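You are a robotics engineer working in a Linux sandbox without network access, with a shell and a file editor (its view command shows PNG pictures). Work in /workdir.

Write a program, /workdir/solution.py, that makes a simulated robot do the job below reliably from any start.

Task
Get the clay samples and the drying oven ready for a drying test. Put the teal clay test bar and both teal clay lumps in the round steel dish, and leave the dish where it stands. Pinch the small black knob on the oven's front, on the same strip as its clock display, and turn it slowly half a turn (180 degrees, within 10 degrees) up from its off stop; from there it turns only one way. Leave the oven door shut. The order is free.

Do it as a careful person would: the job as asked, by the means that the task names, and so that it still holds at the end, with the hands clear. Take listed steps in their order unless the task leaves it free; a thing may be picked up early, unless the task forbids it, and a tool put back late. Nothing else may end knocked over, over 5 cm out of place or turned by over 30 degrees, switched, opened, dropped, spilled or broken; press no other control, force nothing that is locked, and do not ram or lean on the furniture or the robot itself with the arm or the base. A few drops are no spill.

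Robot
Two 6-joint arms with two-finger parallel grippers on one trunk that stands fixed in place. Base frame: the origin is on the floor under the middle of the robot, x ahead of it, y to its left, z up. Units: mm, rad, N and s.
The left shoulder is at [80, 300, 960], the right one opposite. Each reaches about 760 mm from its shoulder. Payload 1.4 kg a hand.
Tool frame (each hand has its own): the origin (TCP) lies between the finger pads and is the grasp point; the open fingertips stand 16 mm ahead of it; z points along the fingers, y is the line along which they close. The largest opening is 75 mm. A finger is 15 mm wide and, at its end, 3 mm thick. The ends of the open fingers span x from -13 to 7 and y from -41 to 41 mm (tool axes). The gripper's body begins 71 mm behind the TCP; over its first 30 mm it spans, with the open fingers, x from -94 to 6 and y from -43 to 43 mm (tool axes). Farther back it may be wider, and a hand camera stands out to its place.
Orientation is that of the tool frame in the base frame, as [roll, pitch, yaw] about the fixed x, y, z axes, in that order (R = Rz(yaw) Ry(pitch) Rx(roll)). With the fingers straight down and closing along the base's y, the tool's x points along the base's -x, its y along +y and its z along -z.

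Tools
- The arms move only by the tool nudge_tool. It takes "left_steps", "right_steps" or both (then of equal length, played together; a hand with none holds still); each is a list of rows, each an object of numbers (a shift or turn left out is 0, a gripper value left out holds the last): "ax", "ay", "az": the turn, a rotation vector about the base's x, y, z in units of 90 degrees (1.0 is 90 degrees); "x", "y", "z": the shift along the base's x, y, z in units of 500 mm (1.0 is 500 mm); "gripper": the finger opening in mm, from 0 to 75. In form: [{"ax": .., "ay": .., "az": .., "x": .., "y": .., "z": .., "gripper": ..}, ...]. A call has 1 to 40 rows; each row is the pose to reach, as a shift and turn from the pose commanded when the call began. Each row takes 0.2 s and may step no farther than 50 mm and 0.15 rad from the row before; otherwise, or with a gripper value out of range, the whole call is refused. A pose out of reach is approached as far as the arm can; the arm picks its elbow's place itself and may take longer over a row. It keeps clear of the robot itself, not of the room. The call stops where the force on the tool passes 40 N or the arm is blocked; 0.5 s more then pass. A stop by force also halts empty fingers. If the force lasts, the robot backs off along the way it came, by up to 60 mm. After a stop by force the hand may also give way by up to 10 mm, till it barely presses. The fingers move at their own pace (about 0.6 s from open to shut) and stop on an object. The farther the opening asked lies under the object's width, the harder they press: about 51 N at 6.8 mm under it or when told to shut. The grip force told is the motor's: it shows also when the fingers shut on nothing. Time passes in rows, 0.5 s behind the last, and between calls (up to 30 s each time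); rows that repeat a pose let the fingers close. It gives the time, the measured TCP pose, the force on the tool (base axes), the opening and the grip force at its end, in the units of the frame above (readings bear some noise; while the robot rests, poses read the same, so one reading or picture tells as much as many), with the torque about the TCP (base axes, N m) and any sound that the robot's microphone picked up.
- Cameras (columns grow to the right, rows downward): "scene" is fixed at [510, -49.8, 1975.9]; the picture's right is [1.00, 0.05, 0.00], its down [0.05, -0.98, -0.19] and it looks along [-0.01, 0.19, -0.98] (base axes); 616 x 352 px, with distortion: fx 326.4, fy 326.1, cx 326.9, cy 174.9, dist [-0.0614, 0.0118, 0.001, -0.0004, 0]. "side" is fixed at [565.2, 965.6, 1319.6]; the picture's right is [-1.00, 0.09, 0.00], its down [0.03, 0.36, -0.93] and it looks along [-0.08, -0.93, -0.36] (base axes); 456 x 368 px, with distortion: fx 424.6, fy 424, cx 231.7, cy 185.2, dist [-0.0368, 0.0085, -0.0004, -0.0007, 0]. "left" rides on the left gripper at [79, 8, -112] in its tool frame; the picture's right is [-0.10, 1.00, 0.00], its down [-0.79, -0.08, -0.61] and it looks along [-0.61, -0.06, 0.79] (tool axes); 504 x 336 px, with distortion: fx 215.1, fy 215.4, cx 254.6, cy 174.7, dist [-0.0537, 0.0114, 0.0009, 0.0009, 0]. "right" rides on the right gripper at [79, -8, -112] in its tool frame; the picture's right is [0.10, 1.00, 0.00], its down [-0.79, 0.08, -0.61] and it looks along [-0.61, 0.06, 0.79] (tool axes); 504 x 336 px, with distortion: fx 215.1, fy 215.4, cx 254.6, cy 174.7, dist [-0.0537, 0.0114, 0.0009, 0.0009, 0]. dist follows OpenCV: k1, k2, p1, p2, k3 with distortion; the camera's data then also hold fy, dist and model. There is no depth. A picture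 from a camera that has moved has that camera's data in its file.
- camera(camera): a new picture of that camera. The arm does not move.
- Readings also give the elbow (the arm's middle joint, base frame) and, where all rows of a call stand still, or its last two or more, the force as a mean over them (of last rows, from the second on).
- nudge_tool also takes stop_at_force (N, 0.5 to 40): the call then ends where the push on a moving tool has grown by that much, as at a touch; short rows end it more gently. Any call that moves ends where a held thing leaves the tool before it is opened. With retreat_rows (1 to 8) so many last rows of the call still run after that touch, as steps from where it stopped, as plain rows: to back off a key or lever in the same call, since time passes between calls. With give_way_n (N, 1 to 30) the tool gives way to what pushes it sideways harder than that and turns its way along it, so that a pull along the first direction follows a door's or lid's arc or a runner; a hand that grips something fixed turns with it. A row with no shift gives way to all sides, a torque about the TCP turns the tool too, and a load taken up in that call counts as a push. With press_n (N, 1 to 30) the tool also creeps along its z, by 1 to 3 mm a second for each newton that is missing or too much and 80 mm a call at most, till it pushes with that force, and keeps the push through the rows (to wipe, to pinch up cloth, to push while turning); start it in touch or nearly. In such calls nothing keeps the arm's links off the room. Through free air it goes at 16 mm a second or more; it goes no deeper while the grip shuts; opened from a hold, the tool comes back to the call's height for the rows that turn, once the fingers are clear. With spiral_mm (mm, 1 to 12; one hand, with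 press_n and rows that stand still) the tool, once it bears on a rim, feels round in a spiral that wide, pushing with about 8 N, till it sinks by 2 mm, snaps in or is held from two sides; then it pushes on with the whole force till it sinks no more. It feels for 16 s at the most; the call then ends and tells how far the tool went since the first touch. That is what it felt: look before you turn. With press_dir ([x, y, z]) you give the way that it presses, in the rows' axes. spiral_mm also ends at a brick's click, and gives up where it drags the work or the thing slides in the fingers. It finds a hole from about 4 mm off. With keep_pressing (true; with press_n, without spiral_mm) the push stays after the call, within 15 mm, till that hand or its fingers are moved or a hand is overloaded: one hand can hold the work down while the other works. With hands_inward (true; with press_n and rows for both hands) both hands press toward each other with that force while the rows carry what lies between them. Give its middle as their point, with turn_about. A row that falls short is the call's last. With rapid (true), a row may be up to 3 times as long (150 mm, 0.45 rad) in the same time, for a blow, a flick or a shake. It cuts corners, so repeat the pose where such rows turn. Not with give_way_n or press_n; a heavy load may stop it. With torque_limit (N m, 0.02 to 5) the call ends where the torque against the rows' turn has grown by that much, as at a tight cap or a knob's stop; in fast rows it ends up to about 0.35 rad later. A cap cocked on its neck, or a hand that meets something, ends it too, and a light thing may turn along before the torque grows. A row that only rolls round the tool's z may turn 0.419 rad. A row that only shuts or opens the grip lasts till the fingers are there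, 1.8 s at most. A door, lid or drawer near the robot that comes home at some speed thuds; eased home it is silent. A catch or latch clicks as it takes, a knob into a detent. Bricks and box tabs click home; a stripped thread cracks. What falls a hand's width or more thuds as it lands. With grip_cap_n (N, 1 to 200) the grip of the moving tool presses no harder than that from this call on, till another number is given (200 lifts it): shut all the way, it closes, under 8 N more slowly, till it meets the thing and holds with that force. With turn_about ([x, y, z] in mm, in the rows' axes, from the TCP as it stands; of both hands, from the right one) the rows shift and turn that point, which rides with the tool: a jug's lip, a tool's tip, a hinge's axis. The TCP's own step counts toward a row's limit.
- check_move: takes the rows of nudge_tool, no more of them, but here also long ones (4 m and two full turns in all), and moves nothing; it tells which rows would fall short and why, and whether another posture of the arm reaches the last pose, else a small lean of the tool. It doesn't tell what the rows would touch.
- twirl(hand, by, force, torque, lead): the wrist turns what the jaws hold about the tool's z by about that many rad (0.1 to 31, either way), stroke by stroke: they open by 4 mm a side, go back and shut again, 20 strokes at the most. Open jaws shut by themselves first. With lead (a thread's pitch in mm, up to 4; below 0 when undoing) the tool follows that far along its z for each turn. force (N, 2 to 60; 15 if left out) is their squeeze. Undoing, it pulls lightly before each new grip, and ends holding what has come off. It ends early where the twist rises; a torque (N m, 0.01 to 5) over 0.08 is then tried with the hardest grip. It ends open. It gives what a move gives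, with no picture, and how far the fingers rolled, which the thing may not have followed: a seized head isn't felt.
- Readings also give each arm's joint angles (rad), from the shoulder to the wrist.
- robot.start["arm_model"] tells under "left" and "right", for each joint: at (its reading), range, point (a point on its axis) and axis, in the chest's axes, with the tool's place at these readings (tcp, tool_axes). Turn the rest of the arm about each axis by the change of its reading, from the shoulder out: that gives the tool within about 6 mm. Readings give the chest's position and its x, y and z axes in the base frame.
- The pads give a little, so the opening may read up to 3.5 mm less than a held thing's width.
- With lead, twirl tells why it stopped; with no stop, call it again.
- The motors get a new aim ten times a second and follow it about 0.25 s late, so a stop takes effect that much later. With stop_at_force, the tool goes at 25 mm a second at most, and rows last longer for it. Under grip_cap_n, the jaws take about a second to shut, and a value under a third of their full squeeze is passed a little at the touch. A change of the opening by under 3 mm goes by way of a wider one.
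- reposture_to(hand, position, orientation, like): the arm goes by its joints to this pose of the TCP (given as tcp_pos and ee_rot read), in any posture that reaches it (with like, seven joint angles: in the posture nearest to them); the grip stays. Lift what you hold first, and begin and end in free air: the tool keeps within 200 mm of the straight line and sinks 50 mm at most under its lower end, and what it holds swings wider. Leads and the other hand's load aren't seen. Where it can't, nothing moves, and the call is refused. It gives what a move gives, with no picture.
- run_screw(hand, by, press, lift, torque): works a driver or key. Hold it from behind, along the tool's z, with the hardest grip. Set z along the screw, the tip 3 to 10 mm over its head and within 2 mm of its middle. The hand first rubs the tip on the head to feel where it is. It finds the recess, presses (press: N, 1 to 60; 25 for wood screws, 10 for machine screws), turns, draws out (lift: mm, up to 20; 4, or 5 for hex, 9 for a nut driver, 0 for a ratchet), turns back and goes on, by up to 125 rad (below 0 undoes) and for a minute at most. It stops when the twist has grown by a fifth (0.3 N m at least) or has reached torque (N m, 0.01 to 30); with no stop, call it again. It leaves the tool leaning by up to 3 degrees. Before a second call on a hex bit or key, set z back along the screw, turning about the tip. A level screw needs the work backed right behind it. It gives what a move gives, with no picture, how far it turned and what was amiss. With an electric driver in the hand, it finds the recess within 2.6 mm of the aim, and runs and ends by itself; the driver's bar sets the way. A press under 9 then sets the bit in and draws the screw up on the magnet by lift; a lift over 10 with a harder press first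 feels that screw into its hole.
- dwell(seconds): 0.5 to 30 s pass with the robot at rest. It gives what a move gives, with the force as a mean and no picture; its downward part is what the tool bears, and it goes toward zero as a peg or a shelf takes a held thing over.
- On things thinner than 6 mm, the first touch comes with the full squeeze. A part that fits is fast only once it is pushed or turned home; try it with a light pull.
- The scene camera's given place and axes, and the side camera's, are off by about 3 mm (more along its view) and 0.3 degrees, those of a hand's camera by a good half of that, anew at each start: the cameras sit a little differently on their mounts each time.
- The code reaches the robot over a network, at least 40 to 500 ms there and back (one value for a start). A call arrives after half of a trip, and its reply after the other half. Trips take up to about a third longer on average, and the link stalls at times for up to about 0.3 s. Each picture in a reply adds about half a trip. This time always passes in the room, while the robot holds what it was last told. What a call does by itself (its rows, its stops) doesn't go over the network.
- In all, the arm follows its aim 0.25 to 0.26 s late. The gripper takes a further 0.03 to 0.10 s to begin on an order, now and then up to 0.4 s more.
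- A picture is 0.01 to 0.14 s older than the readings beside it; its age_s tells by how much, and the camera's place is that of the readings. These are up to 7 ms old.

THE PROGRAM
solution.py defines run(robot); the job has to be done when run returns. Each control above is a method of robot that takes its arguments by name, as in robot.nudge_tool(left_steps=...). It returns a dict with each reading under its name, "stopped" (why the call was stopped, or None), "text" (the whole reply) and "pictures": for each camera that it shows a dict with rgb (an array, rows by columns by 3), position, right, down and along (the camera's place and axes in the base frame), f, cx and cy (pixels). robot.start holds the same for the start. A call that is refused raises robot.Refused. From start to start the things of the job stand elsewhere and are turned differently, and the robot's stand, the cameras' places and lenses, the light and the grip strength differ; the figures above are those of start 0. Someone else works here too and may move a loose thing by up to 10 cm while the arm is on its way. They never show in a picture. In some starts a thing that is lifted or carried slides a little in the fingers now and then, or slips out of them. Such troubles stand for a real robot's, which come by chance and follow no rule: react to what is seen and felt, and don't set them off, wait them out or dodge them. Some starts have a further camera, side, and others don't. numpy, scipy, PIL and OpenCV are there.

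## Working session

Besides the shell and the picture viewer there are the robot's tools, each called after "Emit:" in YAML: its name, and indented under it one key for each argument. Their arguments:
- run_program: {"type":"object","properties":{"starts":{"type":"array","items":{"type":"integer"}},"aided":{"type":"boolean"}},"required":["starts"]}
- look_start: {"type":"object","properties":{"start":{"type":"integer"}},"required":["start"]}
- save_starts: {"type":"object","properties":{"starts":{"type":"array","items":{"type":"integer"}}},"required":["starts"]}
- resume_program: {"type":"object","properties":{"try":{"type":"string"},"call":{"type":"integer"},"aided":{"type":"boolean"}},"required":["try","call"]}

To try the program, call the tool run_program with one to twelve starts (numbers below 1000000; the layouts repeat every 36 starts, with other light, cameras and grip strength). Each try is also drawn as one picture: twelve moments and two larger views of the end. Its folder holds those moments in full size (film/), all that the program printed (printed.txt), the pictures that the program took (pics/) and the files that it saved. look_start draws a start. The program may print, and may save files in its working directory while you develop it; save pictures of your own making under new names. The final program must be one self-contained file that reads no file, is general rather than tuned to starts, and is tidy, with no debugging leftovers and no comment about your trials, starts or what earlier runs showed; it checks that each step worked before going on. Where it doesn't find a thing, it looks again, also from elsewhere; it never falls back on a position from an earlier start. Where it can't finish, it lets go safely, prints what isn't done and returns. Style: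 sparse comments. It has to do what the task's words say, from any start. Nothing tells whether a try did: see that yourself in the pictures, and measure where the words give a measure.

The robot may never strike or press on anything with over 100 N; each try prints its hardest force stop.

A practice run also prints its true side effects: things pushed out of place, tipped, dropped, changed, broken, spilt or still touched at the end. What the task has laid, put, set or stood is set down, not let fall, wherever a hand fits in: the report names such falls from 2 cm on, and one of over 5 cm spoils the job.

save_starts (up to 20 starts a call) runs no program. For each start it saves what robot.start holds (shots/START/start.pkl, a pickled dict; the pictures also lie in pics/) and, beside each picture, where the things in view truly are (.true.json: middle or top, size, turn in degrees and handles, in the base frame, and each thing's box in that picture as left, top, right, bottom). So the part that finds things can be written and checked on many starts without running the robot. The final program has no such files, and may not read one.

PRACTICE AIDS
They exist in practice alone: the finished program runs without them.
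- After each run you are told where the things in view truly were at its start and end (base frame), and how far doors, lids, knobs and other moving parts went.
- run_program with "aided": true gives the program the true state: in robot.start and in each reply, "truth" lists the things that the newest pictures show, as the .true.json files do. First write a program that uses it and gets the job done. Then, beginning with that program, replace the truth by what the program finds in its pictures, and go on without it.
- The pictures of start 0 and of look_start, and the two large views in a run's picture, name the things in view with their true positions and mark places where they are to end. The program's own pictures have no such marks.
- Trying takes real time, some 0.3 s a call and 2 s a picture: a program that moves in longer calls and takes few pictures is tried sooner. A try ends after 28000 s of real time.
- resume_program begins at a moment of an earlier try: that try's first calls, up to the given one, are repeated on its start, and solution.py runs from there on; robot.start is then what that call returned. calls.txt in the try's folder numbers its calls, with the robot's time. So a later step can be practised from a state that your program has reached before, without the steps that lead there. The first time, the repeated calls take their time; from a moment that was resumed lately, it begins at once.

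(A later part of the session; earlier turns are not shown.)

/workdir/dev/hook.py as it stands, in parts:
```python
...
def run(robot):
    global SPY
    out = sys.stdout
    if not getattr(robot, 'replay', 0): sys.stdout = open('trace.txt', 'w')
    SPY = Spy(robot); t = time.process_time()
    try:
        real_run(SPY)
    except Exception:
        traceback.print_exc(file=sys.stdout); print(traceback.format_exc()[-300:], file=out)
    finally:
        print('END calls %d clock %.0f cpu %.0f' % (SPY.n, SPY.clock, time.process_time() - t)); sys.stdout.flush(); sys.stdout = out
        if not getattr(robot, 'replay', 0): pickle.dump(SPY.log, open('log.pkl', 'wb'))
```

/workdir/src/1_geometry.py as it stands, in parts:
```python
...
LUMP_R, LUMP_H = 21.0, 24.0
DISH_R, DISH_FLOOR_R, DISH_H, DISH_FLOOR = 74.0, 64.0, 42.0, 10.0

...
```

```bash
cd /workdir/runs/009_start11 && ls; cat trace.txt printed.txt 2>/dev/null | grep -v "TRUE bar" | cut -c1-190 | head -150
```

```text
calls.txt
film
film.png
pics
printed.txt
solution.py
   #1 observe(view:scene) -> {oven:0.85} 
#1 t0 park(left)
      #2 t5 l rows 13 tcp [ 393.2  299.6 1061.8] F [ 2.  -0.2  3.3] w 74.9 0.2  
#2 t5 park(right)
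      #3 t8 r rows 13 tcp [ 393.8 -298.2 1061.1] F [ 1.6 -1.8  2.3] w 74.9 0.0  
#3 t8 survey()
#3 t8 park(left)
#3 t8 park(right)
   #4 find_dish( view:scene) -> [0.62 [ 564.6 -164.2    0. ]] 
   #4 find_clay( view:scene) -> [[True [565.1 129.8   2.2]] [False [543.2 235.8   0. ]] [False [673.4 329.6   0. ]]] 
   #4 observe(view:scene) -> {bar:1.00 dish:0.75 firs:1.00 oven:0.95 seco:1.00} 
   #4 survey() -> None {bar:[565.2 129.8 125.4] dish:[ 563.9 -163.8    0. ] firs:[543.9 236.4   0. ] oven:[ 717.9 -291.3   -0.1] seco:[673.9 330.3   0. ]} in {}
#4 t8 park(right)
#4 t8 calibrate(left)
#4 t8 look_out(left [648.4 128.8   0. ])
      #5 t16 l rows 13 tcp [ 540.7  131.2 1007.9] F [1.6 0.4 0.8] w 74.9 0.0  
   #6 observe(view:left) -> {bar:0.99 dish:0.94 firs:0.97 oven:1.00 seco:0.81} off [ 0.4  0.7 -1.6  2.4  0.2 -4.1] tcp [-2.2  2.3 -0.7]
   #6 look_out(left [648.4 128.8   0. ]) -> view:left 
#6 t16 look_out(left [648.2   8.8   0. ])
      #7 t19 l rows 6 tcp [ 538.9    3.7 1013.8] F [ 2.8 -1.1  1.8] w 74.9 0.0  
   #8 observe(view:left) -> {bar:0.99 dish:0.98 oven:0.97} off [ 0.5  1.1 -1.9  2.5 -0.1 -3.7] tcp [-0.3  2.9 -3.7]
   #8 look_out(left [648.2   8.8   0. ]) -> view:left 
#8 t19 pick(left T(6.0 bar left t45 l0 s0 o56 h305 [573.2 -31.2   0. ]))
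      #9 t22 l rows 12 tcp [545.5 158.6 972. ] F [ 5.6 -1.7  1.5] w 56.1 0.0  
   #10 observe(view:left) -> {bar:0.98 dish:0.76 firs:1.00 oven:0.85} off [ 0.4  1.2 -2.1  2.7 -0.1 -4. ] tcp [-2.8  1.7 -2.1]
      #11 t24 l rows 3 tcp [545.2 158.4 978.2] F [-2.6 -0.5 -2.6] w 56.1 0.0  
   #11 settle([544.5 158.5 974.9] arr 3 2) -> 2.91 err [-2.3  1.   1.4] lead [ 0.1 -0.1  0.  -0.1 -0.2  0.2  0.2  0.6  0.3  0.2  0.4  0.3]
      #12 t26 l rows 8 tcp [562.6 138.8 933.6] F [1.4 0.3 3.1] w 56.1 0.0  
      #13 t27 l rows 4 tcp [564.1 129.9 924. ] F [-1.2  0.5  1.9] w 56.1 0.1  
      #14 t28 l rows 2 tcp [563.6 129.9 919.8] F [-3.9  1.2 -0.5] w 56.1 0.1  
   #14 settle([562.8 132.7 918.9] arr 2.00) -> 1.90 err [-1.2 -0.5 -1.4] lead [-0.1  0.1 -0.2 -0.1 -0.1 -0.   0.3  0.7  0.4  0.2  0.4  0.2]
      #15 t30 l rows 3 tcp [563.9 129.6 919.7] F [-5.3  0.6 -0.1] w 29.4 53.5  
      #16 t32 l rows 8 tcp [543.7 158.1 965.4] F [ 0.4 -0.2 -2.7] w 29.4 54.0  
   #16 pick(left T(6.0 bar left t45 l0 s0 o56 h305 [573.2 -31.2   0. ])) -> None {dish:[ 564.4 -164.7    0. ] firs:[541.7 235.4   0. ] oven:[ 716.8 -291.7   -0.1] seco:[671.7 332.5   0. ]} i
#16 t32 set_down(left T(6.0 bar left t45 l0 s0 o56 h305 [573.2 -31.2   0. ]))
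      #17 t36 l rows 19 tcp [532.7 -35.2 975.1] F [-5.6  6.1 -4.9] w 29.4 54.1  
   #18 find_dish( view:left) -> [0.16 [ 566.2 -155.9    0. ]] 
   #18 observe(view:left) -> {dish:0.87 oven:0.86} off [ 0.4  1.1 -2.   2.7 -0.1 -3.7] tcp [-0.8  2.7 -3.8]
   #18 check_dish(view:left) -> True 
      #19 t38 l rows 3 tcp [537.5 -33.  979.8] F [-10.6  10.4  -5.6] w 29.4 53.8  
   #19 settle([535.1 -31.2 974.9] arr 2.50) -> 2.49 err [1.9 1.2 1.1] lead [-0.  -0.6 -0.7 -0.7  0.3  0.   0.2  0.9  0.3  0.1  0.5  0.2]
      #20 t40 l rows 8 tcp [558.  -32.8 936.8] F [-2.   0.9 -0.7] w 29.4 53.6  
      #21 t42 l rows 4 tcp [567.7 -35.6 926.2] F [-2.   1.1 -1.1] w 29.4 53.7  
      #22 t43 l rows 2 tcp [567.4 -34.8 923.5] F [ 0.4  0.1 -0.4] w 29.4 54.2  
   #22 settle([566.8 -31.2 918.9] arr 2.50 2) -> 1.04 err [-0.  -0.9  0.4] lead [-0.  -0.5 -0.5 -0.9  0.5  0.1  0.2  0.9  0.3  0.1  0.4  0.2]
#22 t43 let_go(left [-31.7   0.   56. ])
      #23 t44 l rows 3 tcp [570.1 -36.1 924.8] F [ 2.8 -2.1  0.2] w 39.6 0.0  
      #24 t46 l rows 8 tcp [542.7 -37.8 989.6] F [ 2.7 -1.7 -1.2] w 39.6 0.1  
   #24 set_down(left T(6.0 bar left t45 l0 s0 o56 h305 [573.2 -31.2   0. ])) -> None {dish:[ 564.8 -165.2    0. ] firs:[541.7 235.3   0. ] oven:[ 717.2 -291.9   -0.1] seco:[671.5 332.4   0. 
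#24 t46 survey()
#24 t46 park(left)
      #25 t50 l rows 16 tcp [ 394.5  301.3 1067.8] F [ 1.6 -2.   2.8] w 39.6 0.0  
#25 t50 park(right)
   #26 find_dish( view:scene) -> [0.63 [ 564.4 -166.3    0. ]] 
   #26 find_clay( view:scene) -> [[True [568.6 -38.3  -0. ]] [False [543.1 235.8   0. ]] [False [673.3 329.6   0. ]]] 
   #26 observe(view:scene) -> {bar:1.00 dish:0.77 firs:1.00 oven:0.94 seco:1.00} 
   #26 survey() -> None {bar:[571.6 -35.3  -0.8] dish:[ 563.3 -164.5    0. ] firs:[543.4 236.3   0. ] oven:[ 717.1 -292.3   -0.1] seco:[673.6 330.3   0. ]} in {}
#26 t50 park(left)
#26 t50 calibrate(right)
#26 t50 look_out(right [ 647.1 -292.1    0. ])
      #27 t58 r rows 10 tcp [ 537.5 -295.  1008. ] F [-7.4 -0.4 -4.1] w 74.9 0.2  
   #28 observe(view:right) -> {dish:0.95 oven:0.97} off [-0.1  1.5 -2.4  3.  -0.1 -0.9] tcp [-2.6 -2.4 -2.7]
   #28 look_out(right [ 647.1 -292.1    0. ]) -> view:right 
#28 t58 look_out(right [ 647.4 -132.1    0. ])
      #29 t60 r rows 7 tcp [ 541.  -129.4 1014.5] F [-6.2 -3.2 -3.8] w 74.9 0.2  
   #30 observe(view:right) -> {bar:0.85 dish:0.96 oven:1.00} off [-0.4  1.5 -2.3  3.   0.1 -1.3] tcp [-2.2 -5.6 -3.7]
   #30 look_out(right [ 647.4 -132.1    0. ]) -> view:right 
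#30 t60 pick(right T(15.8 bar right t38 l0 s0 o56 h-1 None))
      #31 t62 r rows 5 tcp [539.3 -26.5 982.1] F [-8.6 -7.4 -3.6] w 56.1 0.1  
   #32 observe(view:right) -> {bar:1.00 dish:0.91 oven:0.98 seco:0.69} off [-0.5  1.4 -2.3  3.2  0.2 -1.4] tcp [-1.4 -7.6 -4.5]
   #32 settle([538.5 -34.9 975.7] arr 3 2) -> 2.52 err [-0.8  0.8  1.7] lead [ 0.  -0.3  0.7 -0.4 -0.1 -0.1  0.2  0.6  0.5  0.4  0.3  0.3]
      #33 t64 r rows 8 tcp [559.4 -30.2 931.4] F [0.4 0.5 1.1] w 56.1 0.0  
      #34 t66 r rows 3 tcp [567.7 -27.1 924.9] F [-3.3 -1.  -0.1] w 56.1 0.0  
   #34 settle([566.1 -35.4 919.7] arr 2.00) -> 1.16 err [0.3 0.8 0.8] lead [-0.1 -0.2  0.1 -0.2  0.2  0.   0.2  0.6  0.1  0.4  0.3  0.1]
      #35 t67 r rows 3 tcp [568.2 -27.1 925.1] F [-0.6 -0.4  0.1] w 29.4 53.9  
      #36 t69 r rows 8 tcp [535.6 -30.4 964.5] F [ 0.2 -0.7 -4.1] w 29.4 53.6  
   #36 pick(right T(15.8 bar right t38 l0 s0 o56 h-1 None)) -> None {dish:[ 562.7 -163.9    0. ] firs:[543.4 236.3   0. ] oven:[ 716.1 -292.9   -0.1] seco:[671.3 331.1   0. ]} in {}
#36 t69 set_down(right T(15.8 bar right t38 l0 s0 o56 h-1 None))
      #37 t73 r rows 12 tcp [ 559.2 -168.   987.6] F [2.9 0.4 0.9] w 0.0 41.4 stopped in row 12 (right hand): the held thing left the tool; the commanded pose is now the measured one 
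Starting over, as the right arm was stopped: stopped in row 12 (right hand): the held thing left the tool; the commanded pose is now the measured one.
#37 t73 recover(right)
      #38 t74 r rows 3 tcp [ 559.2 -168.   987.4] F [ 0.3 -0.4 -0.1] w 49.8 0.0  
      #39 t75 r rows 2 tcp [ 559.3 -167.6  987.7] F [ 1.5 -0.2 -0.6] w 49.8 0.0  
#39 t75 survey()
#39 t75 park(left)
#39 t75 park(right)
      #40 t78 r rows 11 tcp [ 391.8 -296.9 1064.6] F [2.4 2.2 1.4] w 49.8 0.0  
   #41 find_dish( view:scene) -> [0.56 [ 563.4 -161.2    0. ]] 
   #41 find_clay( view:scene) -> [[True [ 533.5 -139.1    0.1]] [False [542.3 234.9   0. ]] [False [672.5 328.6   0. ]]] 
   #41 observe(view:scene) -> {dish:0.74 firs:1.00 oven:0.93 seco:1.00} 
   #41 survey() -> None {dish:[ 562.3 -164.1    0. ] firs:[542.9 236.    0. ] oven:[ 716.2 -292.8   -0.1] seco:[672.8 330.    0. ]} in {bar:[ 533.5 -139.1    0.1]}
#41 t78 park(right)
#41 t78 pick(left T(6.5 first lump left t30 l0 s0 o70 h-15 [541.9   7.6  -0.3]))
      #42 t83 l rows 10 tcp [517.7 243.1 968.3] F [-8.4  1.1 -3.4] w 69.6 0.0  
   #43 observe(view:left) -> {dish:0.80 firs:1.00 oven:0.97 seco:1.00} off [ 0.6  0.8 -1.7  2.3 -0.2 -3.9] tcp [-2.5  1.2  0.3]
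      #44 t84 l rows 3 tcp [517.8 241.9 977.4] F [ 2.9  0.2 -0.9] w 69.6 0.2  
   #44 settle([514.7 242.2 975.4] arr 3 2) -> 2.02 err [0.6 0.6 1.8] lead [ 0.1 -0.3  0.1 -0.1 -0.4  0.3  0.2  0.8  0.2  0.1  0.3  0.2]
      #45 t86 l rows 7 tcp [535.3 236.  930.2] F [-2.2  0.8  1.4] w 69.6 0.0  
      #46 t88 l rows 3 tcp [539.  235.2 921.1] F [-0.6  0.2  1.6] w 69.6 0.1  
   #46 settle([536.3 236.4 919.4] arr 2.00) -> 1.14 err [0.5 0.7 0.8] lead [ 0.1 -0.6  0.6 -0.4 -0.4  0.5  0.2  0.8  0.3  0.1  0.3  0.2]
      #47 t89 l rows 3 tcp [539.1 234.9 919.3] F [-0.9  0.1  2.3] w 43.2 53.7  
      #48 t91 l rows 8 tcp [517.3 240.9 972.4] F [ 0.6 -1.4 -2.2] w 43.2 54.2  
   #48 pick(left T(6.5 first lump left t30 l0 s0 o70 h-15 [541.9   7.6  -0.3])) -> None {dish:[ 565.3 -167.1    0. ] oven:[ 716.  -292.7   -0.1] seco:[673.9 330.4   0. ]} in {bar:[ 533.5 -13
#48 t91 set_down(left T(6.5 first lump left t30 l0 s0 o70 h-15 [541.9   7.6  -0.3]))
      #49 t95 l rows 15 tcp [517.9  12.3 977.1] F [-6.8  5.3 -3.3] w 43.2 53.6  
   #50 find_dish( view:left) -> [0.20 [ 561.3 -168.9    0. ]] 
   #50 observe(view:left) -> {dish:0.59 oven:0.80} off [ 0.5  0.9 -1.5  2.2 -0.1 -3.7] tcp [-2.2  3.1 -2.8]
   #50 check_dish(view:left) -> True 
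   #50 settle([515.5  14.6 975.4] arr 2.50) -> 1.55 err [ 0.1  0.6 -1.3] lead [-0.  -0.9  0.5 -0.4 -0.1  0.1  0.3  0.8  0.3  0.1  0.3  0.2]
      #51 t97 l rows 8 tcp [532.7   8.  937.8] F [-6.7  3.9 -1.4] w 43.2 53.0  
      #52 t99 l rows 4 tcp [538.3   5.9 921.6] F [-3.5  1.7  0.2] w 43.2 53.0  
   #52 settle([537.2   8.8 919.4] arr 2.50 2) -> 1.38 err [-0.8  0.8 -0.8] lead [-0.  -1.3  1.4 -1.5 -0.3  0.4  0.3  0.8  0.6  0.5  0.4  0.3]
#52 t99 let_go(left [-21.6   5.8  56. ])
      #53 t100 l rows 3 tcp [540.1   5.1 922.1] F [ 1.  -0.8  1.5] w 53.1 0.2  
      #54 t102 l rows 8 tcp [521.4  10.7 980.8] F [-4.1  5.4 -4. ] w 53.1 0.0  
   #54 set_down(left T(6.5 first lump left t30 l0 s0 o70 h-15 [541.9   7.6  -0.3])) -> None {dish:[ 564.  -166.9    0. ] oven:[ 716.  -292.6   -0.1] seco:[673.8 330.4   0. ]} in {bar:[ 533.5
#54 t102 survey()
#54 t102 park(left)
      #55 t106 l rows 16 tcp [ 393.1  298.7 1061.2] F [ 3.9 -1.3  3.1] w 53.1 0.0  
#55 t106 park(right)
   #56 find_dish( view:scene) -> [0.56 [ 563.3 -160.9    0. ]] 
   #56 find_clay( view:scene) -> [[True [ 533.3 -138.8    0.1]] [False [541.7   5.2   0. ]] [False [672.5 328.9   0. ]]] 
   #56 observe(view:scene) -> {dish:0.70 firs:1.00 oven:0.93 seco:0.93} 
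   #56 survey() -> None {dish:[ 562.2 -163.8   -0. ] firs:[541.6   4.1   0. ] oven:[ 716.1 -292.5   -0.1] seco:[673.  330.1   0. ]} in {bar:[ 533.3 -138.8    0.1]}
#56 t106 park(left)
#56 t106 pick(right T(16.4 first lump right t30 l0 s0 o70 h30 None))
      #57 t112 r rows 16 tcp [520.5  -3.7 970.6] F [-7.2 -4.9 -2.7] w 70.0 0.0  
   #58 observe(view:right) -> {dish:0.77 firs:1.00 oven:0.94} off [-0.6  1.4 -2.1  2.6  0.  -1.2] tcp [ 0.1 -7.7 -5. ]
      #59 t114 r rows 3 tcp [511.2  -4.3 974.5] F [-0.3 -1.2 -1.3] w 70.0 0.0  
      #60 t115 r rows 3 tcp [516.6  -1.  984.1] F [7.2 4.2 1.7] w 70.0 0.0  
   #60 settle([514.9 -11.3 975.4] arr 3 2) -> 4.17 err [1.6 2.4 3. ] lead [-0.2  0.7 -2.8  1.1  0.3  0.5  0.3  0.8  0.1  0.5  0.3  0.1]
      #61 t117 r rows 7 tcp [531.6   4.7 933.7] F [-2.5 -1.8 -0.1] w 70.0 0.0  
      #62 t118 r rows 3 tcp [533.4   9.4 923. ] F [-3.3 -3.4  0.8] w 70.0 0.0  
      #63 t119 r rows 2 tcp [536.5   8.  924.7] F [2.8 1.9 0.5] w 70.0 0.0  
   #63 settle([534.3  -0.1 919.4] arr 2.00) -> 1.73 err [ 1.5  0.9 -0.1] lead [-0.2 -0.1 -1.9  0.7  0.3  0.5  0.2  0.8  0.3  0.5  0.3  0.1]
      #64 t120 r rows 3 tcp [536.8   8.  924.6] F [4.6 3.  1.3] w 45.2 53.5  
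      #65 t123 r rows 8 tcp [512.   -6.1 974.3] F [ 0.3  0.7 -3.5] w 45.2 53.8  
   #65 pick(right T(16.4 first lump right t30 l0 s0 o70 h30 None)) -> None {dish:[ 559.5 -162.4   -0. ] oven:[ 716.5 -292.7   -0.1] seco:[673.  330.1   0. ]} in {bar:[ 533.3 -138.8    0.1]}
#65 t123 set_down(right T(16.4 first lump right t30 l0 s0 o70 h30 None))
      #66 t126 r rows 13 tcp [ 548.6 -186.4  978.1] F [-1.5 -0.2 -1.6] w 45.2 53.9  
   #67 find_dish( view:right) -> [0.47 [ 559.6 -165.2    0. ]] 
   #67 observe(view:right) -> {dish:0.83 oven:0.85} off [-0.2  1.5 -2.   2.6  0.2 -1.1] tcp [-2.7 -2.5 -4.6]
   #67 check_dish(view:right) -> True 
      #68 t127 r rows 3 tcp [ 544.1 -190.2  972. ] F [-7.3 -0.2 -3. ] w 45.2 54.3  
      #69 t128 r rows 3 tcp [ 547.5 -188.1  974.2] F [-1.2 -0.9 -2.6] w 45.2 54.0  
      #70 t130 r rows 3 tcp [ 544.3 -190.4  972.1] F [-12.1  -1.   -4.9] w 45.2 53.8  
   #70 settle([ 546.1 -191.   975.4] arr 2.50) -> 9.04 err [-5.2 -1.8 -7.2] lead [-0.5  1.1 -3.   2.3  1.7  0.6  0.1  0.7  0.9  0.4  0.3  0.2]
      #71 t132 r rows 7 tcp [ 542.2 -192.5  942.6] F [ 0.9 -1.4  0.5] w 45.2 53.6  
      #72 t133 r rows 4 tcp [ 548.  -190.9  934.4] F [-3.2 -2.3  4.6] w 45.2 53.6  
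      #73 t134 r rows 2 tcp [ 548.2 -190.6  935.4] F [ 4.8 -1.   4.4] w 45.2 54.0  
```

View /workdir/runs/009_start11/film.png

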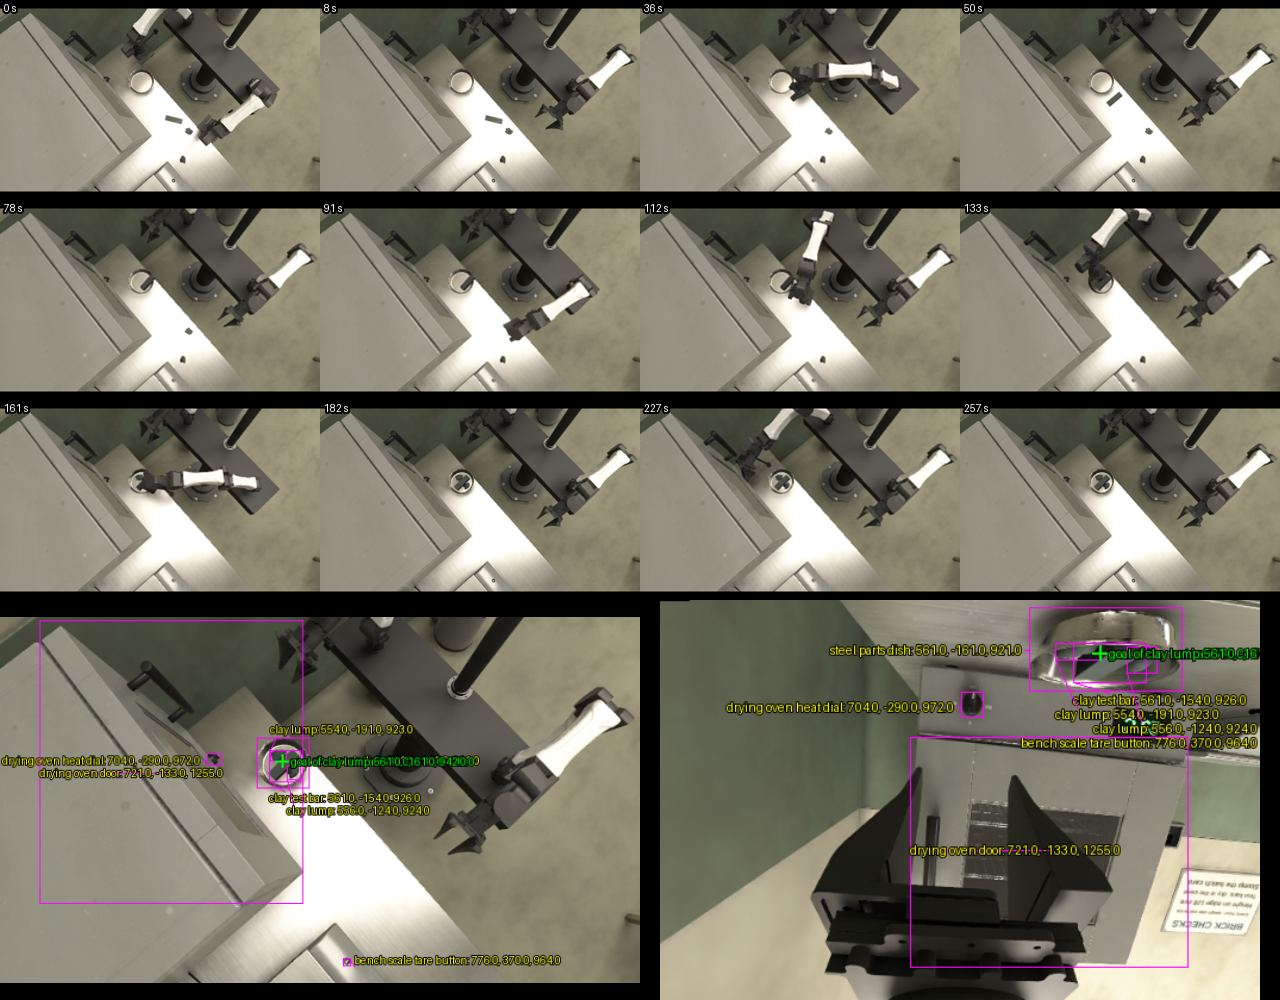

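```bash
cd /workdir && sed -i "s/getattr(robot, 'replay', 0)/globals().get('REPLAY')/" dev/hook.py && sed -i 's/DISH_R, DISH_FLOOR_R, DISH_H, DISH_FLOOR = 74.0, 64.0, 42.0, 10.0/DISH_R, DISH_FLOOR_R, DISH_H, DISH_FLOOR = 74.0, 64.0, 42.0, 13.0/' src/1_geometry.py && cd runs/009_start11 && grep -A1 "survey() ->" printed.txt | grep TRUE | cut -c1-170; sed -n '/#73 t134/,$p' printed.txt | grep -v "TRUE bar\|park(" | cut -c1-170 | sed -n '1,22p;50,100p'; ls pics | head -50 | tr '\n' ' '; head -5 calls.txt | cut -c1-200
```

```text
      TRUE bar[563.0, 131.0, 912.0, -55.0, 0] dish[561.0, -162.0, 921.0, -72.0, 0] lump0[542.0, 237.0, 909.0, 95.0, 22] lump1[673.0, 333.0, 910.0, 78.0, 26] dial0.0 butto
      TRUE bar[569.0, -34.0, 912.0, -1.0, 0] dish[561.0, -162.0, 921.0, -72.0, 0] lump0[542.0, 237.0, 909.0, 95.0, 22] lump1[673.0, 333.0, 910.0, 78.0, 26] dial0.0 button
      TRUE bar[537.0, -127.0, 943.0, 4.0, 21] dish[561.0, -162.0, 921.0, -72.0, 0] lump0[542.0, 237.0, 909.0, 95.0, 22] lump1[673.0, 333.0, 910.0, 78.0, 26] dial0.0 butto
      TRUE bar[537.0, -127.0, 943.0, 4.0, 21] dish[561.0, -162.0, 921.0, -72.0, 0] lump0[540.0, 6.0, 909.0, 97.0, 22] lump1[673.0, 333.0, 910.0, 78.0, 26] dial0.0 button[
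      TRUE bar[556.0, -146.0, 926.0, 6.0, 0] dish[561.0, -162.0, 921.0, -73.0, 0] lump0[553.0, -192.0, 923.0, 128.0, 22] lump1[673.0, 333.0, 910.0, 78.0, 26] dial0.0 butt
      TRUE bar[561.0, -154.0, 926.0, 5.0, 0] dish[561.0, -161.0, 921.0, -72.0, 0] lump0[554.0, -191.0, 923.0, 131.0, 22] lump1[556.0, -124.0, 924.0, 29.0, 26] dial0.0 but
      #73 t134 r rows 2 tcp [ 548.2 -190.6  935.4] F [ 4.8 -1.   4.4] w 45.2 54.0  
      #74 t135 r rows 2 tcp [ 548.2 -190.4  934.4] F [-8.2 -1.8  3.3] w 45.2 53.7  
   #74 settle([ 546.1 -191.   929.4] arr 2.50 2) -> 2.78 err [-0.3 -2.2  1.6] lead [-0.1  1.5 -2.6  1.1  1.3  0.5  0.2  0.7  0.8  0.6  0.3  0.3]
#74 t135 let_go(right [ 0.  0. 46.])
      #75 t137 r rows 3 tcp [ 552.5 -192.9  936.6] F [2.8 0.1 1.8] w 55.1 0.0  
      #76 t139 r rows 7 tcp [ 551.4 -188.   972.1] F [-3.6 -0.7 -1.8] w 55.1 0.1  
   #76 set_down(right T(16.4 first lump right t30 l0 s0 o70 h30 None)) -> None {dish:[ 560.6 -162.8   -0. ] oven:[ 716.2 -293.    -0.1] seco:[673.  330.1   0. ]} in {bar:
#76 t139 survey()
      #77 t142 r rows 14 tcp [ 393.  -296.  1058.2] F [3.5 2.2 3.4] w 55.1 0.1  
   #78 find_dish( view:scene) -> [0.67 [ 563.3 -163.5    0. ]] 
   #78 find_clay( view:scene) -> [[True [ 553.4 -151.5    0.1]] [False [671.8 330.4   0. ]] [False [ 553.3 -197.5    0. ]]] 
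   #78 observe(view:scene) -> {dish:0.81 firs:1.00 oven:0.95} 
   #78 survey() -> None {dish:[ 562. -165.    0.] firs:[672.5 330.6   0. ] oven:[ 716.3 -293.    -0. ]} in {bar:[ 553.4 -151.5    0.1] seco:[ 553.3 -197.5    0. ]}
#78 t142 pick(left T(3.1 first lump left t51 l0 s0 o70 h0 None))
      #79 t147 l rows 12 tcp [632.6 331.4 973.8] F [-12.6  -1.5  -2.9] w 70.0 0.0  
   #80 observe(view:left) -> {firs:0.84 oven:0.62} off [ 0.1  0.5 -1.2  2.1 -0.3 -4. ] tcp [-2.1 -3.3 -2.1]
      #81 t148 l rows 3 tcp [638.5 335.6 975.4] F [-2.3 -1.2  0.5] w 70.0 0.2  
   #81 settle([635.7 330.1 973.5] arr 3 2) -> 2.88 err [ 0.6  2.7 -0.9] lead [ 0.1 -0.7  0.7 -0.4 -0.4  0.3  0.3  0.7  0.5  0.5  0.3  0.3]
      #82 t150 l rows 8 tcp [665.9 331.5 933.6] F [-5.5  0.7 -0.2] w 70.0 0.0  
      #83 t152 l rows 4 tcp [673.6 332.9 921.9] F [-6.4  0.3 -1.5] w 70.0 0.2  
   #83 settle([670.5 330.1 917.5] arr 2.00) -> 1.42 err [ 0.7 -0.5  1.1] lead [ 0.1 -0.3  0.2  0.3 -0.3  0.3  0.3  0.7  0.6  0.3  0.3  0.3]
      #84 t153 l rows 3 tcp [674.4 332.9 922.1] F [-3.5  0.6  0.4] w 39.3 53.7  
   #98 plan_strokes(<<run_path>.Room object at 0x7f5de0479f60>) -> [9.45 right 1.22 0 -0.61 1.13] 
      #99 t186 r rows 12 tcp [ 662.6 -285.5  987.7] F [-3.4 -1.4  2.4] w 52.1 0.1  
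   #100 observe(view:right) -> {dish:0.93 oven:0.89} off [-0.3  0.9 -0.4  1.8 -0.1 -1.2] tcp [ -1.3  -4.8 -11.9]
      #101 t188 r rows 2 tcp [ 661.2 -284.6  982.2] F [ 5.6  1.6 -1.6] w 52.1 0.1  
      #102 t189 r rows 3 tcp [ 658.7 -286.6  978.4] F [5.7 2.2 0.1] w 52.1 0.0  
   #102 settle([ 661.  -290.5  975.5] arr 3 1) -> 9.36 err [-3.9 -0.6 -8.5] lead [-0.2 -0.5 -1.4  0.1  0.9  0.2  0.2  0.7  0.8  0.5  0.3  0.3]
   #103 observe(view:right) -> {dish:0.47 oven:0.90} off [-0.1  0.9 -0.1  1.7 -0.1 -1.2] tcp [ -2.4  -2.4 -13.1]
      #104 t191 r rows 7 tcp [ 686.3 -287.4  993.6] F [-8.2 -0.2 -0.8] w 52.1 0.1  
      #105 t192 r rows 5 tcp [ 694.8 -287.3  991.4] F [-13.5   0.1   0.8] w 52.1 0.0  
      #106 t193 r rows 2 tcp [ 695.3 -287.3  991.1] F [-10.4   1.    4.2] w 52.1 0.1  
      #107 t194 r rows 3 tcp [ 695.6 -287.6  990.8] F [-9.   1.8  6.9] w 51.8 0.1  
      #108 t196 r rows 2 tcp [ 695.6 -287.6  990.7] F [-11.2   1.9   6.4] w 51.8 0.0  
   #108 settle([ 696.  -290.5  975.5] arr 1.80) -> 3.64 err [-2.2  1.   2.7] lead [-0.8  0.8 -1.2 -1.9  2.4  0.1  0.3  0.9  0.8  1.   0.5  0.3]
      #109 t197 r rows 3 tcp [ 695.4 -286.   989.4] F [-10.6   2.5   5.3] w 34.6 54.2  
      #110 t204 r rows 31 tcp [ 694.7 -298.   991.4] F [-7.9  2.4  6.6] w 34.3 54.1  
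      #111 t205 r rows 3 tcp [ 693.4 -292.6  994.7] F [-10.    1.4   4.2] w 52.1 0.1  
      #112 t207 r rows 8 tcp [ 666.4 -291.   982.1] F [ 4.9 -0.7 -0.4] w 52.5 0.1  
   #113 observe(view:right) -> {dish:0.90 oven:0.84} off [-0.2  0.8  0.2  1.3  0.5 -1. ] tcp [ -3.3  -0.8 -15. ]
      #114 t211 r rows 16 tcp [ 664.5 -287.8  979.2] F [-1.7 -0.5  2.4] w 52.5 0.1  
      #115 t212 r rows 3 tcp [ 661.4 -288.1  994.8] F [ 5.5  1.2 -0.8] w 52.5 0.1  
   #115 settle([ 661.2 -290.5  975.5] arr 3 1) -> 5.82 err [-1.9 -1.1  5.4] lead [-0.1 -0.4 -1.4  0.1  0.9  0.4  0.3  1.   0.8  0.7  0.7  0.4]
   #116 observe(view:right) -> {dish:1.00 oven:0.90} off [-0.1  0.7  0.2  1.3 -0.3 -1.1] tcp [ -3.   -3.2 -13.3]
      #117 t214 r rows 6 tcp [ 688.5 -285.4  988.5] F [-6.1  0.7 -1.1] w 52.5 0.1  
      #118 t216 r rows 5 tcp [ 694.4 -285.8  987.7] F [-12.5   0.4   1.5] w 52.1 0.0  
      #119 t217 r rows 3 tcp [ 694.9 -285.7  987.4] F [-10.7   1.5   4.2] w 52.1 0.1  
      #120 t218 r rows 3 tcp [ 695.1 -285.9  987.3] F [-13.6   2.2   2.5] w 52.1 0.0  
      #121 t219 r rows 3 tcp [ 695.2 -286.   987.2] F [-16.2   2.3   3.5] w 52.1 0.1  
   #121 settle([ 696.5 -290.4  975.5] arr 1.80) -> 4.10 err [-3.7  1.5 -1. ] lead [-0.8  0.5 -1.4 -3.   1.7  0.2  0.4  1.1  0.7  1.3  0.8  0.4]
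      #122 t221 r rows 3 tcp [ 695.5 -286.8  988.6] F [-14.5   2.3   4.2] w 35.0 53.9  
      #123 t228 r rows 31 tcp [ 695.1 -297.3  990. ] F [-8.9  2.9  5.1] w 34.6 54.2  
      #124 t229 r rows 3 tcp [ 693.7 -291.9  993.6] F [-12.    0.5   4.5] w 51.5 0.1  
      #125 t231 r rows 7 tcp [ 672.3 -291.8  998. ] F [ 6.  -1.  -1.3] w 51.8 0.0  
   #126 observe(view:right) -> {oven:0.87} off [-0.1  0.8  0.3  1.2  0.2 -0.7] tcp [ -2.7  -0.7 -15.6]
      #127 t235 r rows 16 tcp [ 665.3 -288.4  980.4] F [0.3 0.  2.1] w 51.8 0.1  
      #128 t236 r rows 3 tcp [ 663.6 -289.   996.9] F [-0.2  1.3 -3. ] w 51.8 0.0  
   #128 settle([ 661.4 -290.6  975.5] arr 3 1) -> 7.48 err [-0.1 -1.4  7.3] lead [-0.2 -0.5 -1.4  0.2  0.9  0.5  0.3  1.1  0.5  0.8  0.7  0.5]
   #129 observe(view:right) -> {dish:0.92 oven:0.80} off [-0.1  0.8  0.3  1.2 -0.3 -1.1] tcp [ -2.8  -2.6 -14.1]
      #130 t238 r rows 6 tcp [ 686.5 -291.   986.6] F [-6.5  0.4 -0.9] w 51.8 0.0  
      #131 t240 r rows 5 tcp [ 694.8 -288.3  986.9] F [-14.6  -1.1  -0.2] w 51.8 0.0  
      #132 t241 r rows 3 tcp [ 695.2 -288.5  986.8] F [-9.   1.1  2.8] w 51.8 0.1  
      #133 t242 r rows 2 tcp [ 695.7 -288.2  987.4] F [-8.7  2.1  2.1] w 51.8 0.1  
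      #134 t243 r rows 2 tcp [ 695.8 -288.4  987. ] F [-16.1   1.    3. ] w 51.8 0.1  
   #134 settle([ 696.5 -290.6  975.5] arr 1.80) -> 4.32 err [-3.4  0.  -2.6] lead [-0.4  0.1 -1.9 -2.3  2.6  0.1  0.3  1.1  0.5  1.   1.   0.4]
      #135 t244 r rows 3 tcp [ 695.5 -287.8  986.9] F [-17.8   1.3   2.2] w 35.0 54.0  
      #136 t250 r rows 29 tcp [ 695.  -295.2  988.3] F [-6.7  1.   3.8] w 35.0 54.0  
      #137 t252 r rows 3 tcp [ 693.8 -288.9  991.7] F [-7.4 -1.5  4.6] w 51.8 0.1  
      #138 t254 r rows 8 tcp [ 670.3 -288.3 1003.7] F [ 5.  -1.7 -0.8] w 52.1 0.0  
   #139 observe(view:right) -> {oven:0.89} off [-0.1  0.8  0.4  1.1  0.2 -0.7] tcp [ -2.6  -0.4 -15.4]
      #140 t257 r rows 12 tcp [ 393.2 -301.6 1074.7] F [ 3.3 -1.5  2.8] w 52.1 0.0  
END calls 140 clock 257 cpu 25
000_left.json 000_left.png 000_right.json 000_right.png 000_scene.json 000_scene.png 000_side.json 000_side.png 001_scene.json 001_scene.png 005_scene.json 005_scene.png 008_left.json 008_left.png 010_left.json 010_left.png 013_left.json 013_left.png 023_left.json 023_left.png 033_scene.json 033_scene.png 036_right.json 036_right.png 038_right.json 038_right.png 040_right.json 040_right.png 052_scene.json 052_scene.png 054_left.json 054_left.png 063_left.json 063_left.png 071_scene.json 071_scene.png 074_right.json 074_right.png 085_right.json 085_right.png 098_scene.json 098_scene.png 100_left.json 100_left.png 109_left.json 109_left.png 122_scene.json 122_scene.png 124_right.json 124_right.png 1 0.1 s camera
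2 5.2 s nudge_tool
3 8.4 s nudge_tool
4 8.4 s camera
5 16.2 s nudge_tool
```

```bash
cd /workdir && ls . src dev runs && wc -l src/*.py dev/*.py && cat build.sh && cat src/1_geometry.py
```

```text
.:
build.sh
dev
pics
runs
shots
solution.py
src
start0
tools_list.py
tools_mont.py
view

dev:
G.pkl
ba.py
cam.py
common.py
em.py
ex1.py
ex2.py
ex3.py
exlib.py
feas.py
fr.py
hook.py
kin.py
ov.py
p1.txt
p2.txt
pm.py
pnp.py
pnp.txt
res.pkl
t_chroma.py
t_crop.py
t_det.py
t_det.txt
t_dish.py
t_dish2.py
t_edges.py
t_obs.py
t_oven.py
t_oven.txt
t_plan.py
t_show.py
t_show2.py
t_stuck.py
t_why.py

runs:
002_start1
004_start0
005_start0
005_start1
005_start10
005_start3
006_start8
009_start11

src:
1_geometry.py
2_vision.py
3_planning.py
4_motion.py
5_job.py
   171 src/1_geometry.py
   439 src/2_vision.py
   247 src/3_planning.py
    94 src/4_motion.py
   283 src/5_job.py
    33 dev/ba.py
    34 dev/cam.py
    34 dev/common.py
    60 dev/em.py
    24 dev/ex1.py
    20 dev/ex2.py
    17 dev/ex3.py
    45 dev/exlib.py
    25 dev/feas.py
    19 dev/fr.py
    71 dev/hook.py
    49 dev/kin.py
    31 dev/ov.py
    13 dev/pm.py
   132 dev/pnp.py
    11 dev/t_chroma.py
    13 dev/t_crop.py
    15 dev/t_det.py
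    24 dev/t_dish.py
    11 dev/t_dish2.py
    23 dev/t_edges.py
    19 dev/t_obs.py
     7 dev/t_oven.py
    29 dev/t_plan.py
    10 dev/t_show.py
    15 dev/t_show2.py
    14 dev/t_stuck.py
    21 dev/t_why.py
  2053 total
#!/bin/bash
cd /workdir
python3 - "$@" <<'P'
import sys,glob
s='\n\n'.join(open(f).read() for f in sorted(glob.glob('src/*.py'))+(['dev/hook.py'] if sys.argv[1:]==['dev'] else []))
compile(s,'solution.py','exec'); open('solution.py','w').write(s); print(s.count('\n'),'lines')
P
"""Puts the clay bar and both lumps in the steel dish and turns the oven's knob half a turn."""
import itertools
from collections import namedtuple

import cv2
import numpy as np
from scipy.spatial.transform import Rotation

rad = np.radians
X, Y, Z = np.eye(3)
HANDS = ("left", "right")
LUMPS = ("first lump", "second lump")
CLAY = ("bar",) + LUMPS

# The workplace in the oven's frame: origin on the floor under the knob's root, x into the oven.
BENCH_Z, BENCH_FRONT, BENCH_END, WALL_Y = 900.0, -227.0, -158.6, -355.0
KNOB_Z, KNOB_R, KNOB_BODY, KNOB_FIN = 972.0, 16.6, 15.2, 25.4
STRIP = ((0, 600), (-85, 407), (900, 1028))
DOOR = ((-10, 600), (-85, 407), (1028, 1476))
HANDLE = ((-71, 0), (-55, -35), (1158, 1354))
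SCALE = ((20, 450), (560, 900), (900, 1010))
KNOB = ((-KNOB_FIN, 0), (-KNOB_R, KNOB_R), (KNOB_Z - KNOB_R, KNOB_Z + KNOB_R))
BENCH = ((BENCH_FRONT, 600), (BENCH_END, 2000), (0, BENCH_Z))
BAR = ((-50, 50), (-15, 15), (BENCH_Z, BENCH_Z + 25))
LUMP_R, LUMP_H = 21.0, 24.0
DISH_R, DISH_FLOOR_R, DISH_H, DISH_FLOOR = 74.0, 64.0, 42.0, 13.0

# Joints in this order: azimuth, shoulder, elbow, wrist pitch, wrist swing, roll.
UPPER, FORE, BEND, WRIST, SHOULDER = 264.0, 252.3, 0.2402, 73.8, 20.0
WRIST_TO_TCP = np.array([44.1, 0.0, 166.5])
ARM_BASE = {"left": np.array([60.0, 300.0, 960.0]), "right": np.array([60.0, -300.0, 960.0])}
Q_LOW = np.array([-2.4, -1.4, 0.52, -1.43, -1.43, -1.93])
Q_HIGH = np.array([2.4, 1.95, 2.9, 1.43, 1.43, 1.93])
TRUNK = ((-200, 150), (-420, 420), (0, 920))
MAST = ((-100, 40), (-40, 40), (0, 2000))
PINCH = np.array([-1.0, 0.0, 8.0])
OPEN = 75.0


def rot(axis, angle):
    """Rotation matrices about a unit axis for an array of angles."""
    k = np.cross(np.eye(3), axis)
    a = np.asarray(angle, float)[..., None, None]
    return np.eye(3) + np.sin(a) * k + (1 - np.cos(a)) * (k @ k)


def apply(R, v):
    return (R @ np.asarray(v, float)[..., None])[..., 0]


def turn_between(R0, R1):
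    return Rotation.from_matrix(R1 @ np.swapaxes(R0, -1, -2)).as_rotvec()


def wrap(angle, period=2 * np.pi):
    return (angle + period / 2) % period - period / 2


def grid(*axes):
    return [a.ravel() for a in np.meshgrid(*axes, indexing="ij")]


def corners(*spans):
    return np.array(list(itertools.product(*spans)), float)


def ring(radius, z, n):
    a = np.arange(n) * 2 * np.pi / n
    return np.c_[radius * np.cos(a), radius * np.sin(a), np.full(n, z)]


def tool(heading, tilt, lean=0.0):
    """Fingers down, tilted towards the heading, then leant sideways about the heading."""
    return rot(Z, heading) @ rot(X, lean) @ rot(Y, np.pi - np.asarray(tilt))


def links(hand, q):
    """Elbow, wrist pitch joint, wrist centre, and the axes of the link between the last two."""
    az, q2, q3, q4 = np.moveaxis(q, -1, 0)[:4]
    out = apply(rot(Z, az), X)

    def along(a):
        return out * np.sin(a)[..., None] + Z * np.cos(a)[..., None]

    elbow = ARM_BASE[hand] + SHOULDER * out + UPPER * along(q2)
    pitch = elbow + FORE * along(q2 + q3 - BEND)
    return elbow, pitch, pitch + WRIST * along(q2 + q3 + q4), rot(Z, az) @ rot(Y, q2 + q3 + q4)


def forward(hand, q):
    _, _, centre, axes = links(hand, q)
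    R = axes @ rot(X, -q[..., 4]) @ rot(Z, q[..., 5])
    return centre + apply(R, WRIST_TO_TCP), R


def inverse(hand, p, R):
    """Joints for tool poses; nan where out of reach."""
    w = p - apply(R, WRIST_TO_TCP) - ARM_BASE[hand]
    az = np.arctan2(w[..., 1], w[..., 0])
    A = rot(Z, -az) @ R
    swing = np.arcsin(np.clip(A[..., 1, 2], -1, 1))
    pitch = np.arctan2(A[..., 0, 2], A[..., 2, 2]) % (2 * np.pi)
    B = rot(X, swing) @ rot(Y, -pitch) @ A
    r = np.hypot(w[..., 0], w[..., 1]) - SHOULDER - WRIST * np.sin(pitch)
    h = w[..., 2] - WRIST * np.cos(pitch)
    c = (r * r + h * h - UPPER**2 - FORE**2) / (2 * UPPER * FORE)
    e = np.arccos(np.where(abs(c) <= 1, c, np.nan))
    q2 = np.arctan2(r, h) - np.arctan2(FORE * np.sin(e), UPPER + FORE * np.cos(e))
    return np.stack([az, q2, e + BEND, pitch - q2 - e - BEND, swing,
                     np.arctan2(B[..., 1, 0], B[..., 0, 0])], -1)


def joint_room(q):
    return np.nan_to_num(np.minimum(q - Q_LOW, Q_HIGH - q), nan=-1.0).min(-1)


# A finger's outline in the tool frame: x, z and its thickness there.
FINGER = np.array([[7, 16, 3], [-5, 16, 3], [7, 4, 4], [-16, 5, 4], [7, -9, 6], [-30, -9, 6],
                   [7, -21, 12], [7, -33, 17], [-48, -26, 10], [7, -45, 23], [-66, -40, 13],
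                   [7, -65, 23], [-40, -65, 23], [-80, -50, 12], [-94, -57, 12], [-94, -66, 12]], float)
# The rest of the hand as spheres: x, y, z, radius.
BODY = np.array([[x, y, z, 3] for x in (-91, 3) for y in (-41, 0, 41) for z in (-68, -90)]
                + [[-44, 0, z, 31] for z in (-100, -130, -160, -190)] + [[-84, 0, -102, 14]]
                + [[x, 4, -120, 8] for x in (0, 20, 40, 60)]
                + [[x, y, z, 1] for x, z in ((70, -119), (88, -105), (103, -124), (84, -138))
                   for y in (-4, 20)], float)


def finger_points(width, side):
    x, z, thick = FINGER.T
    return np.r_[np.c_[x, np.full_like(x, side * width / 2), z], np.c_[x, side * (width / 2 + thick), z]]


def arm_spheres(hand, q, width):
    """Centres (..., n, 3) and radii of the spheres that cover an arm, and how sure each place is."""
    p, R = forward(hand, q)
    elbow, pitch, centre, axes = links(hand, q)
    body = BODY[:, :3] * (1, 1 if hand == "left" else -1, 1)
    local = np.r_[finger_points(width, 1), finger_points(width, -1), body]
    motor = [centre + apply(axes, (x, 0, 0)) for x in (-55, -70)]
    arm = np.stack(motor + [pitch] + [pitch + f * (elbow - pitch) for f in (0.25, 0.5, 0.75, 1)], -2)
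    points = np.concatenate([p[..., None, :] + local @ np.swapaxes(R, -1, -2), arm], -2)
    radii = np.r_[np.zeros(4 * len(FINGER)), BODY[:, 3], 44, 42, 48, 45, 45, 50, 55]
    doubt = np.r_[1.5 + 0.033 * np.hypot(local[:, 0], local[:, 2] - 10), np.full(7, 7.0)]
    return points, radii, doubt


def box_distance(P, box):
    d = np.stack([np.maximum(lo - P[..., i], P[..., i] - hi) for i, (lo, hi) in enumerate(box)])
    return np.linalg.norm(np.maximum(d, 0), axis=0) + np.minimum(d.max(0), 0)


def into(P, place):
    """Points in the frame of something that stands at (x, y, yaw)."""
    return (P - (place[0], place[1], 0)) @ rot(Z, place[2])


def out_of(P, place):
    return np.asarray(P, float) @ rot(Z, place[2]).T + (place[0], place[1], 0)


def thing_distance(P, name, place):
    """Distance of points to the dish's wall or to a piece of clay."""
    if name == "bar":
        return box_distance(into(P, place), BAR)
    r, h = np.hypot(P[..., 0] - place[0], P[..., 1] - place[1]), P[..., 2] - BENCH_Z
    if name == "dish":
        foot, slope = DISH_FLOOR_R - 1, DISH_R - DISH_FLOOR_R
        f = np.clip(((r - foot) * slope + h * DISH_H) / (slope**2 + DISH_H**2), 0, 1)
        return np.hypot(r - foot - f * slope, h - f * DISH_H) - 1.5
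    return np.hypot(np.maximum(r - LUMP_R + LUMP_H / 2, 0), h - LUMP_H / 2) - LUMP_H / 2
```

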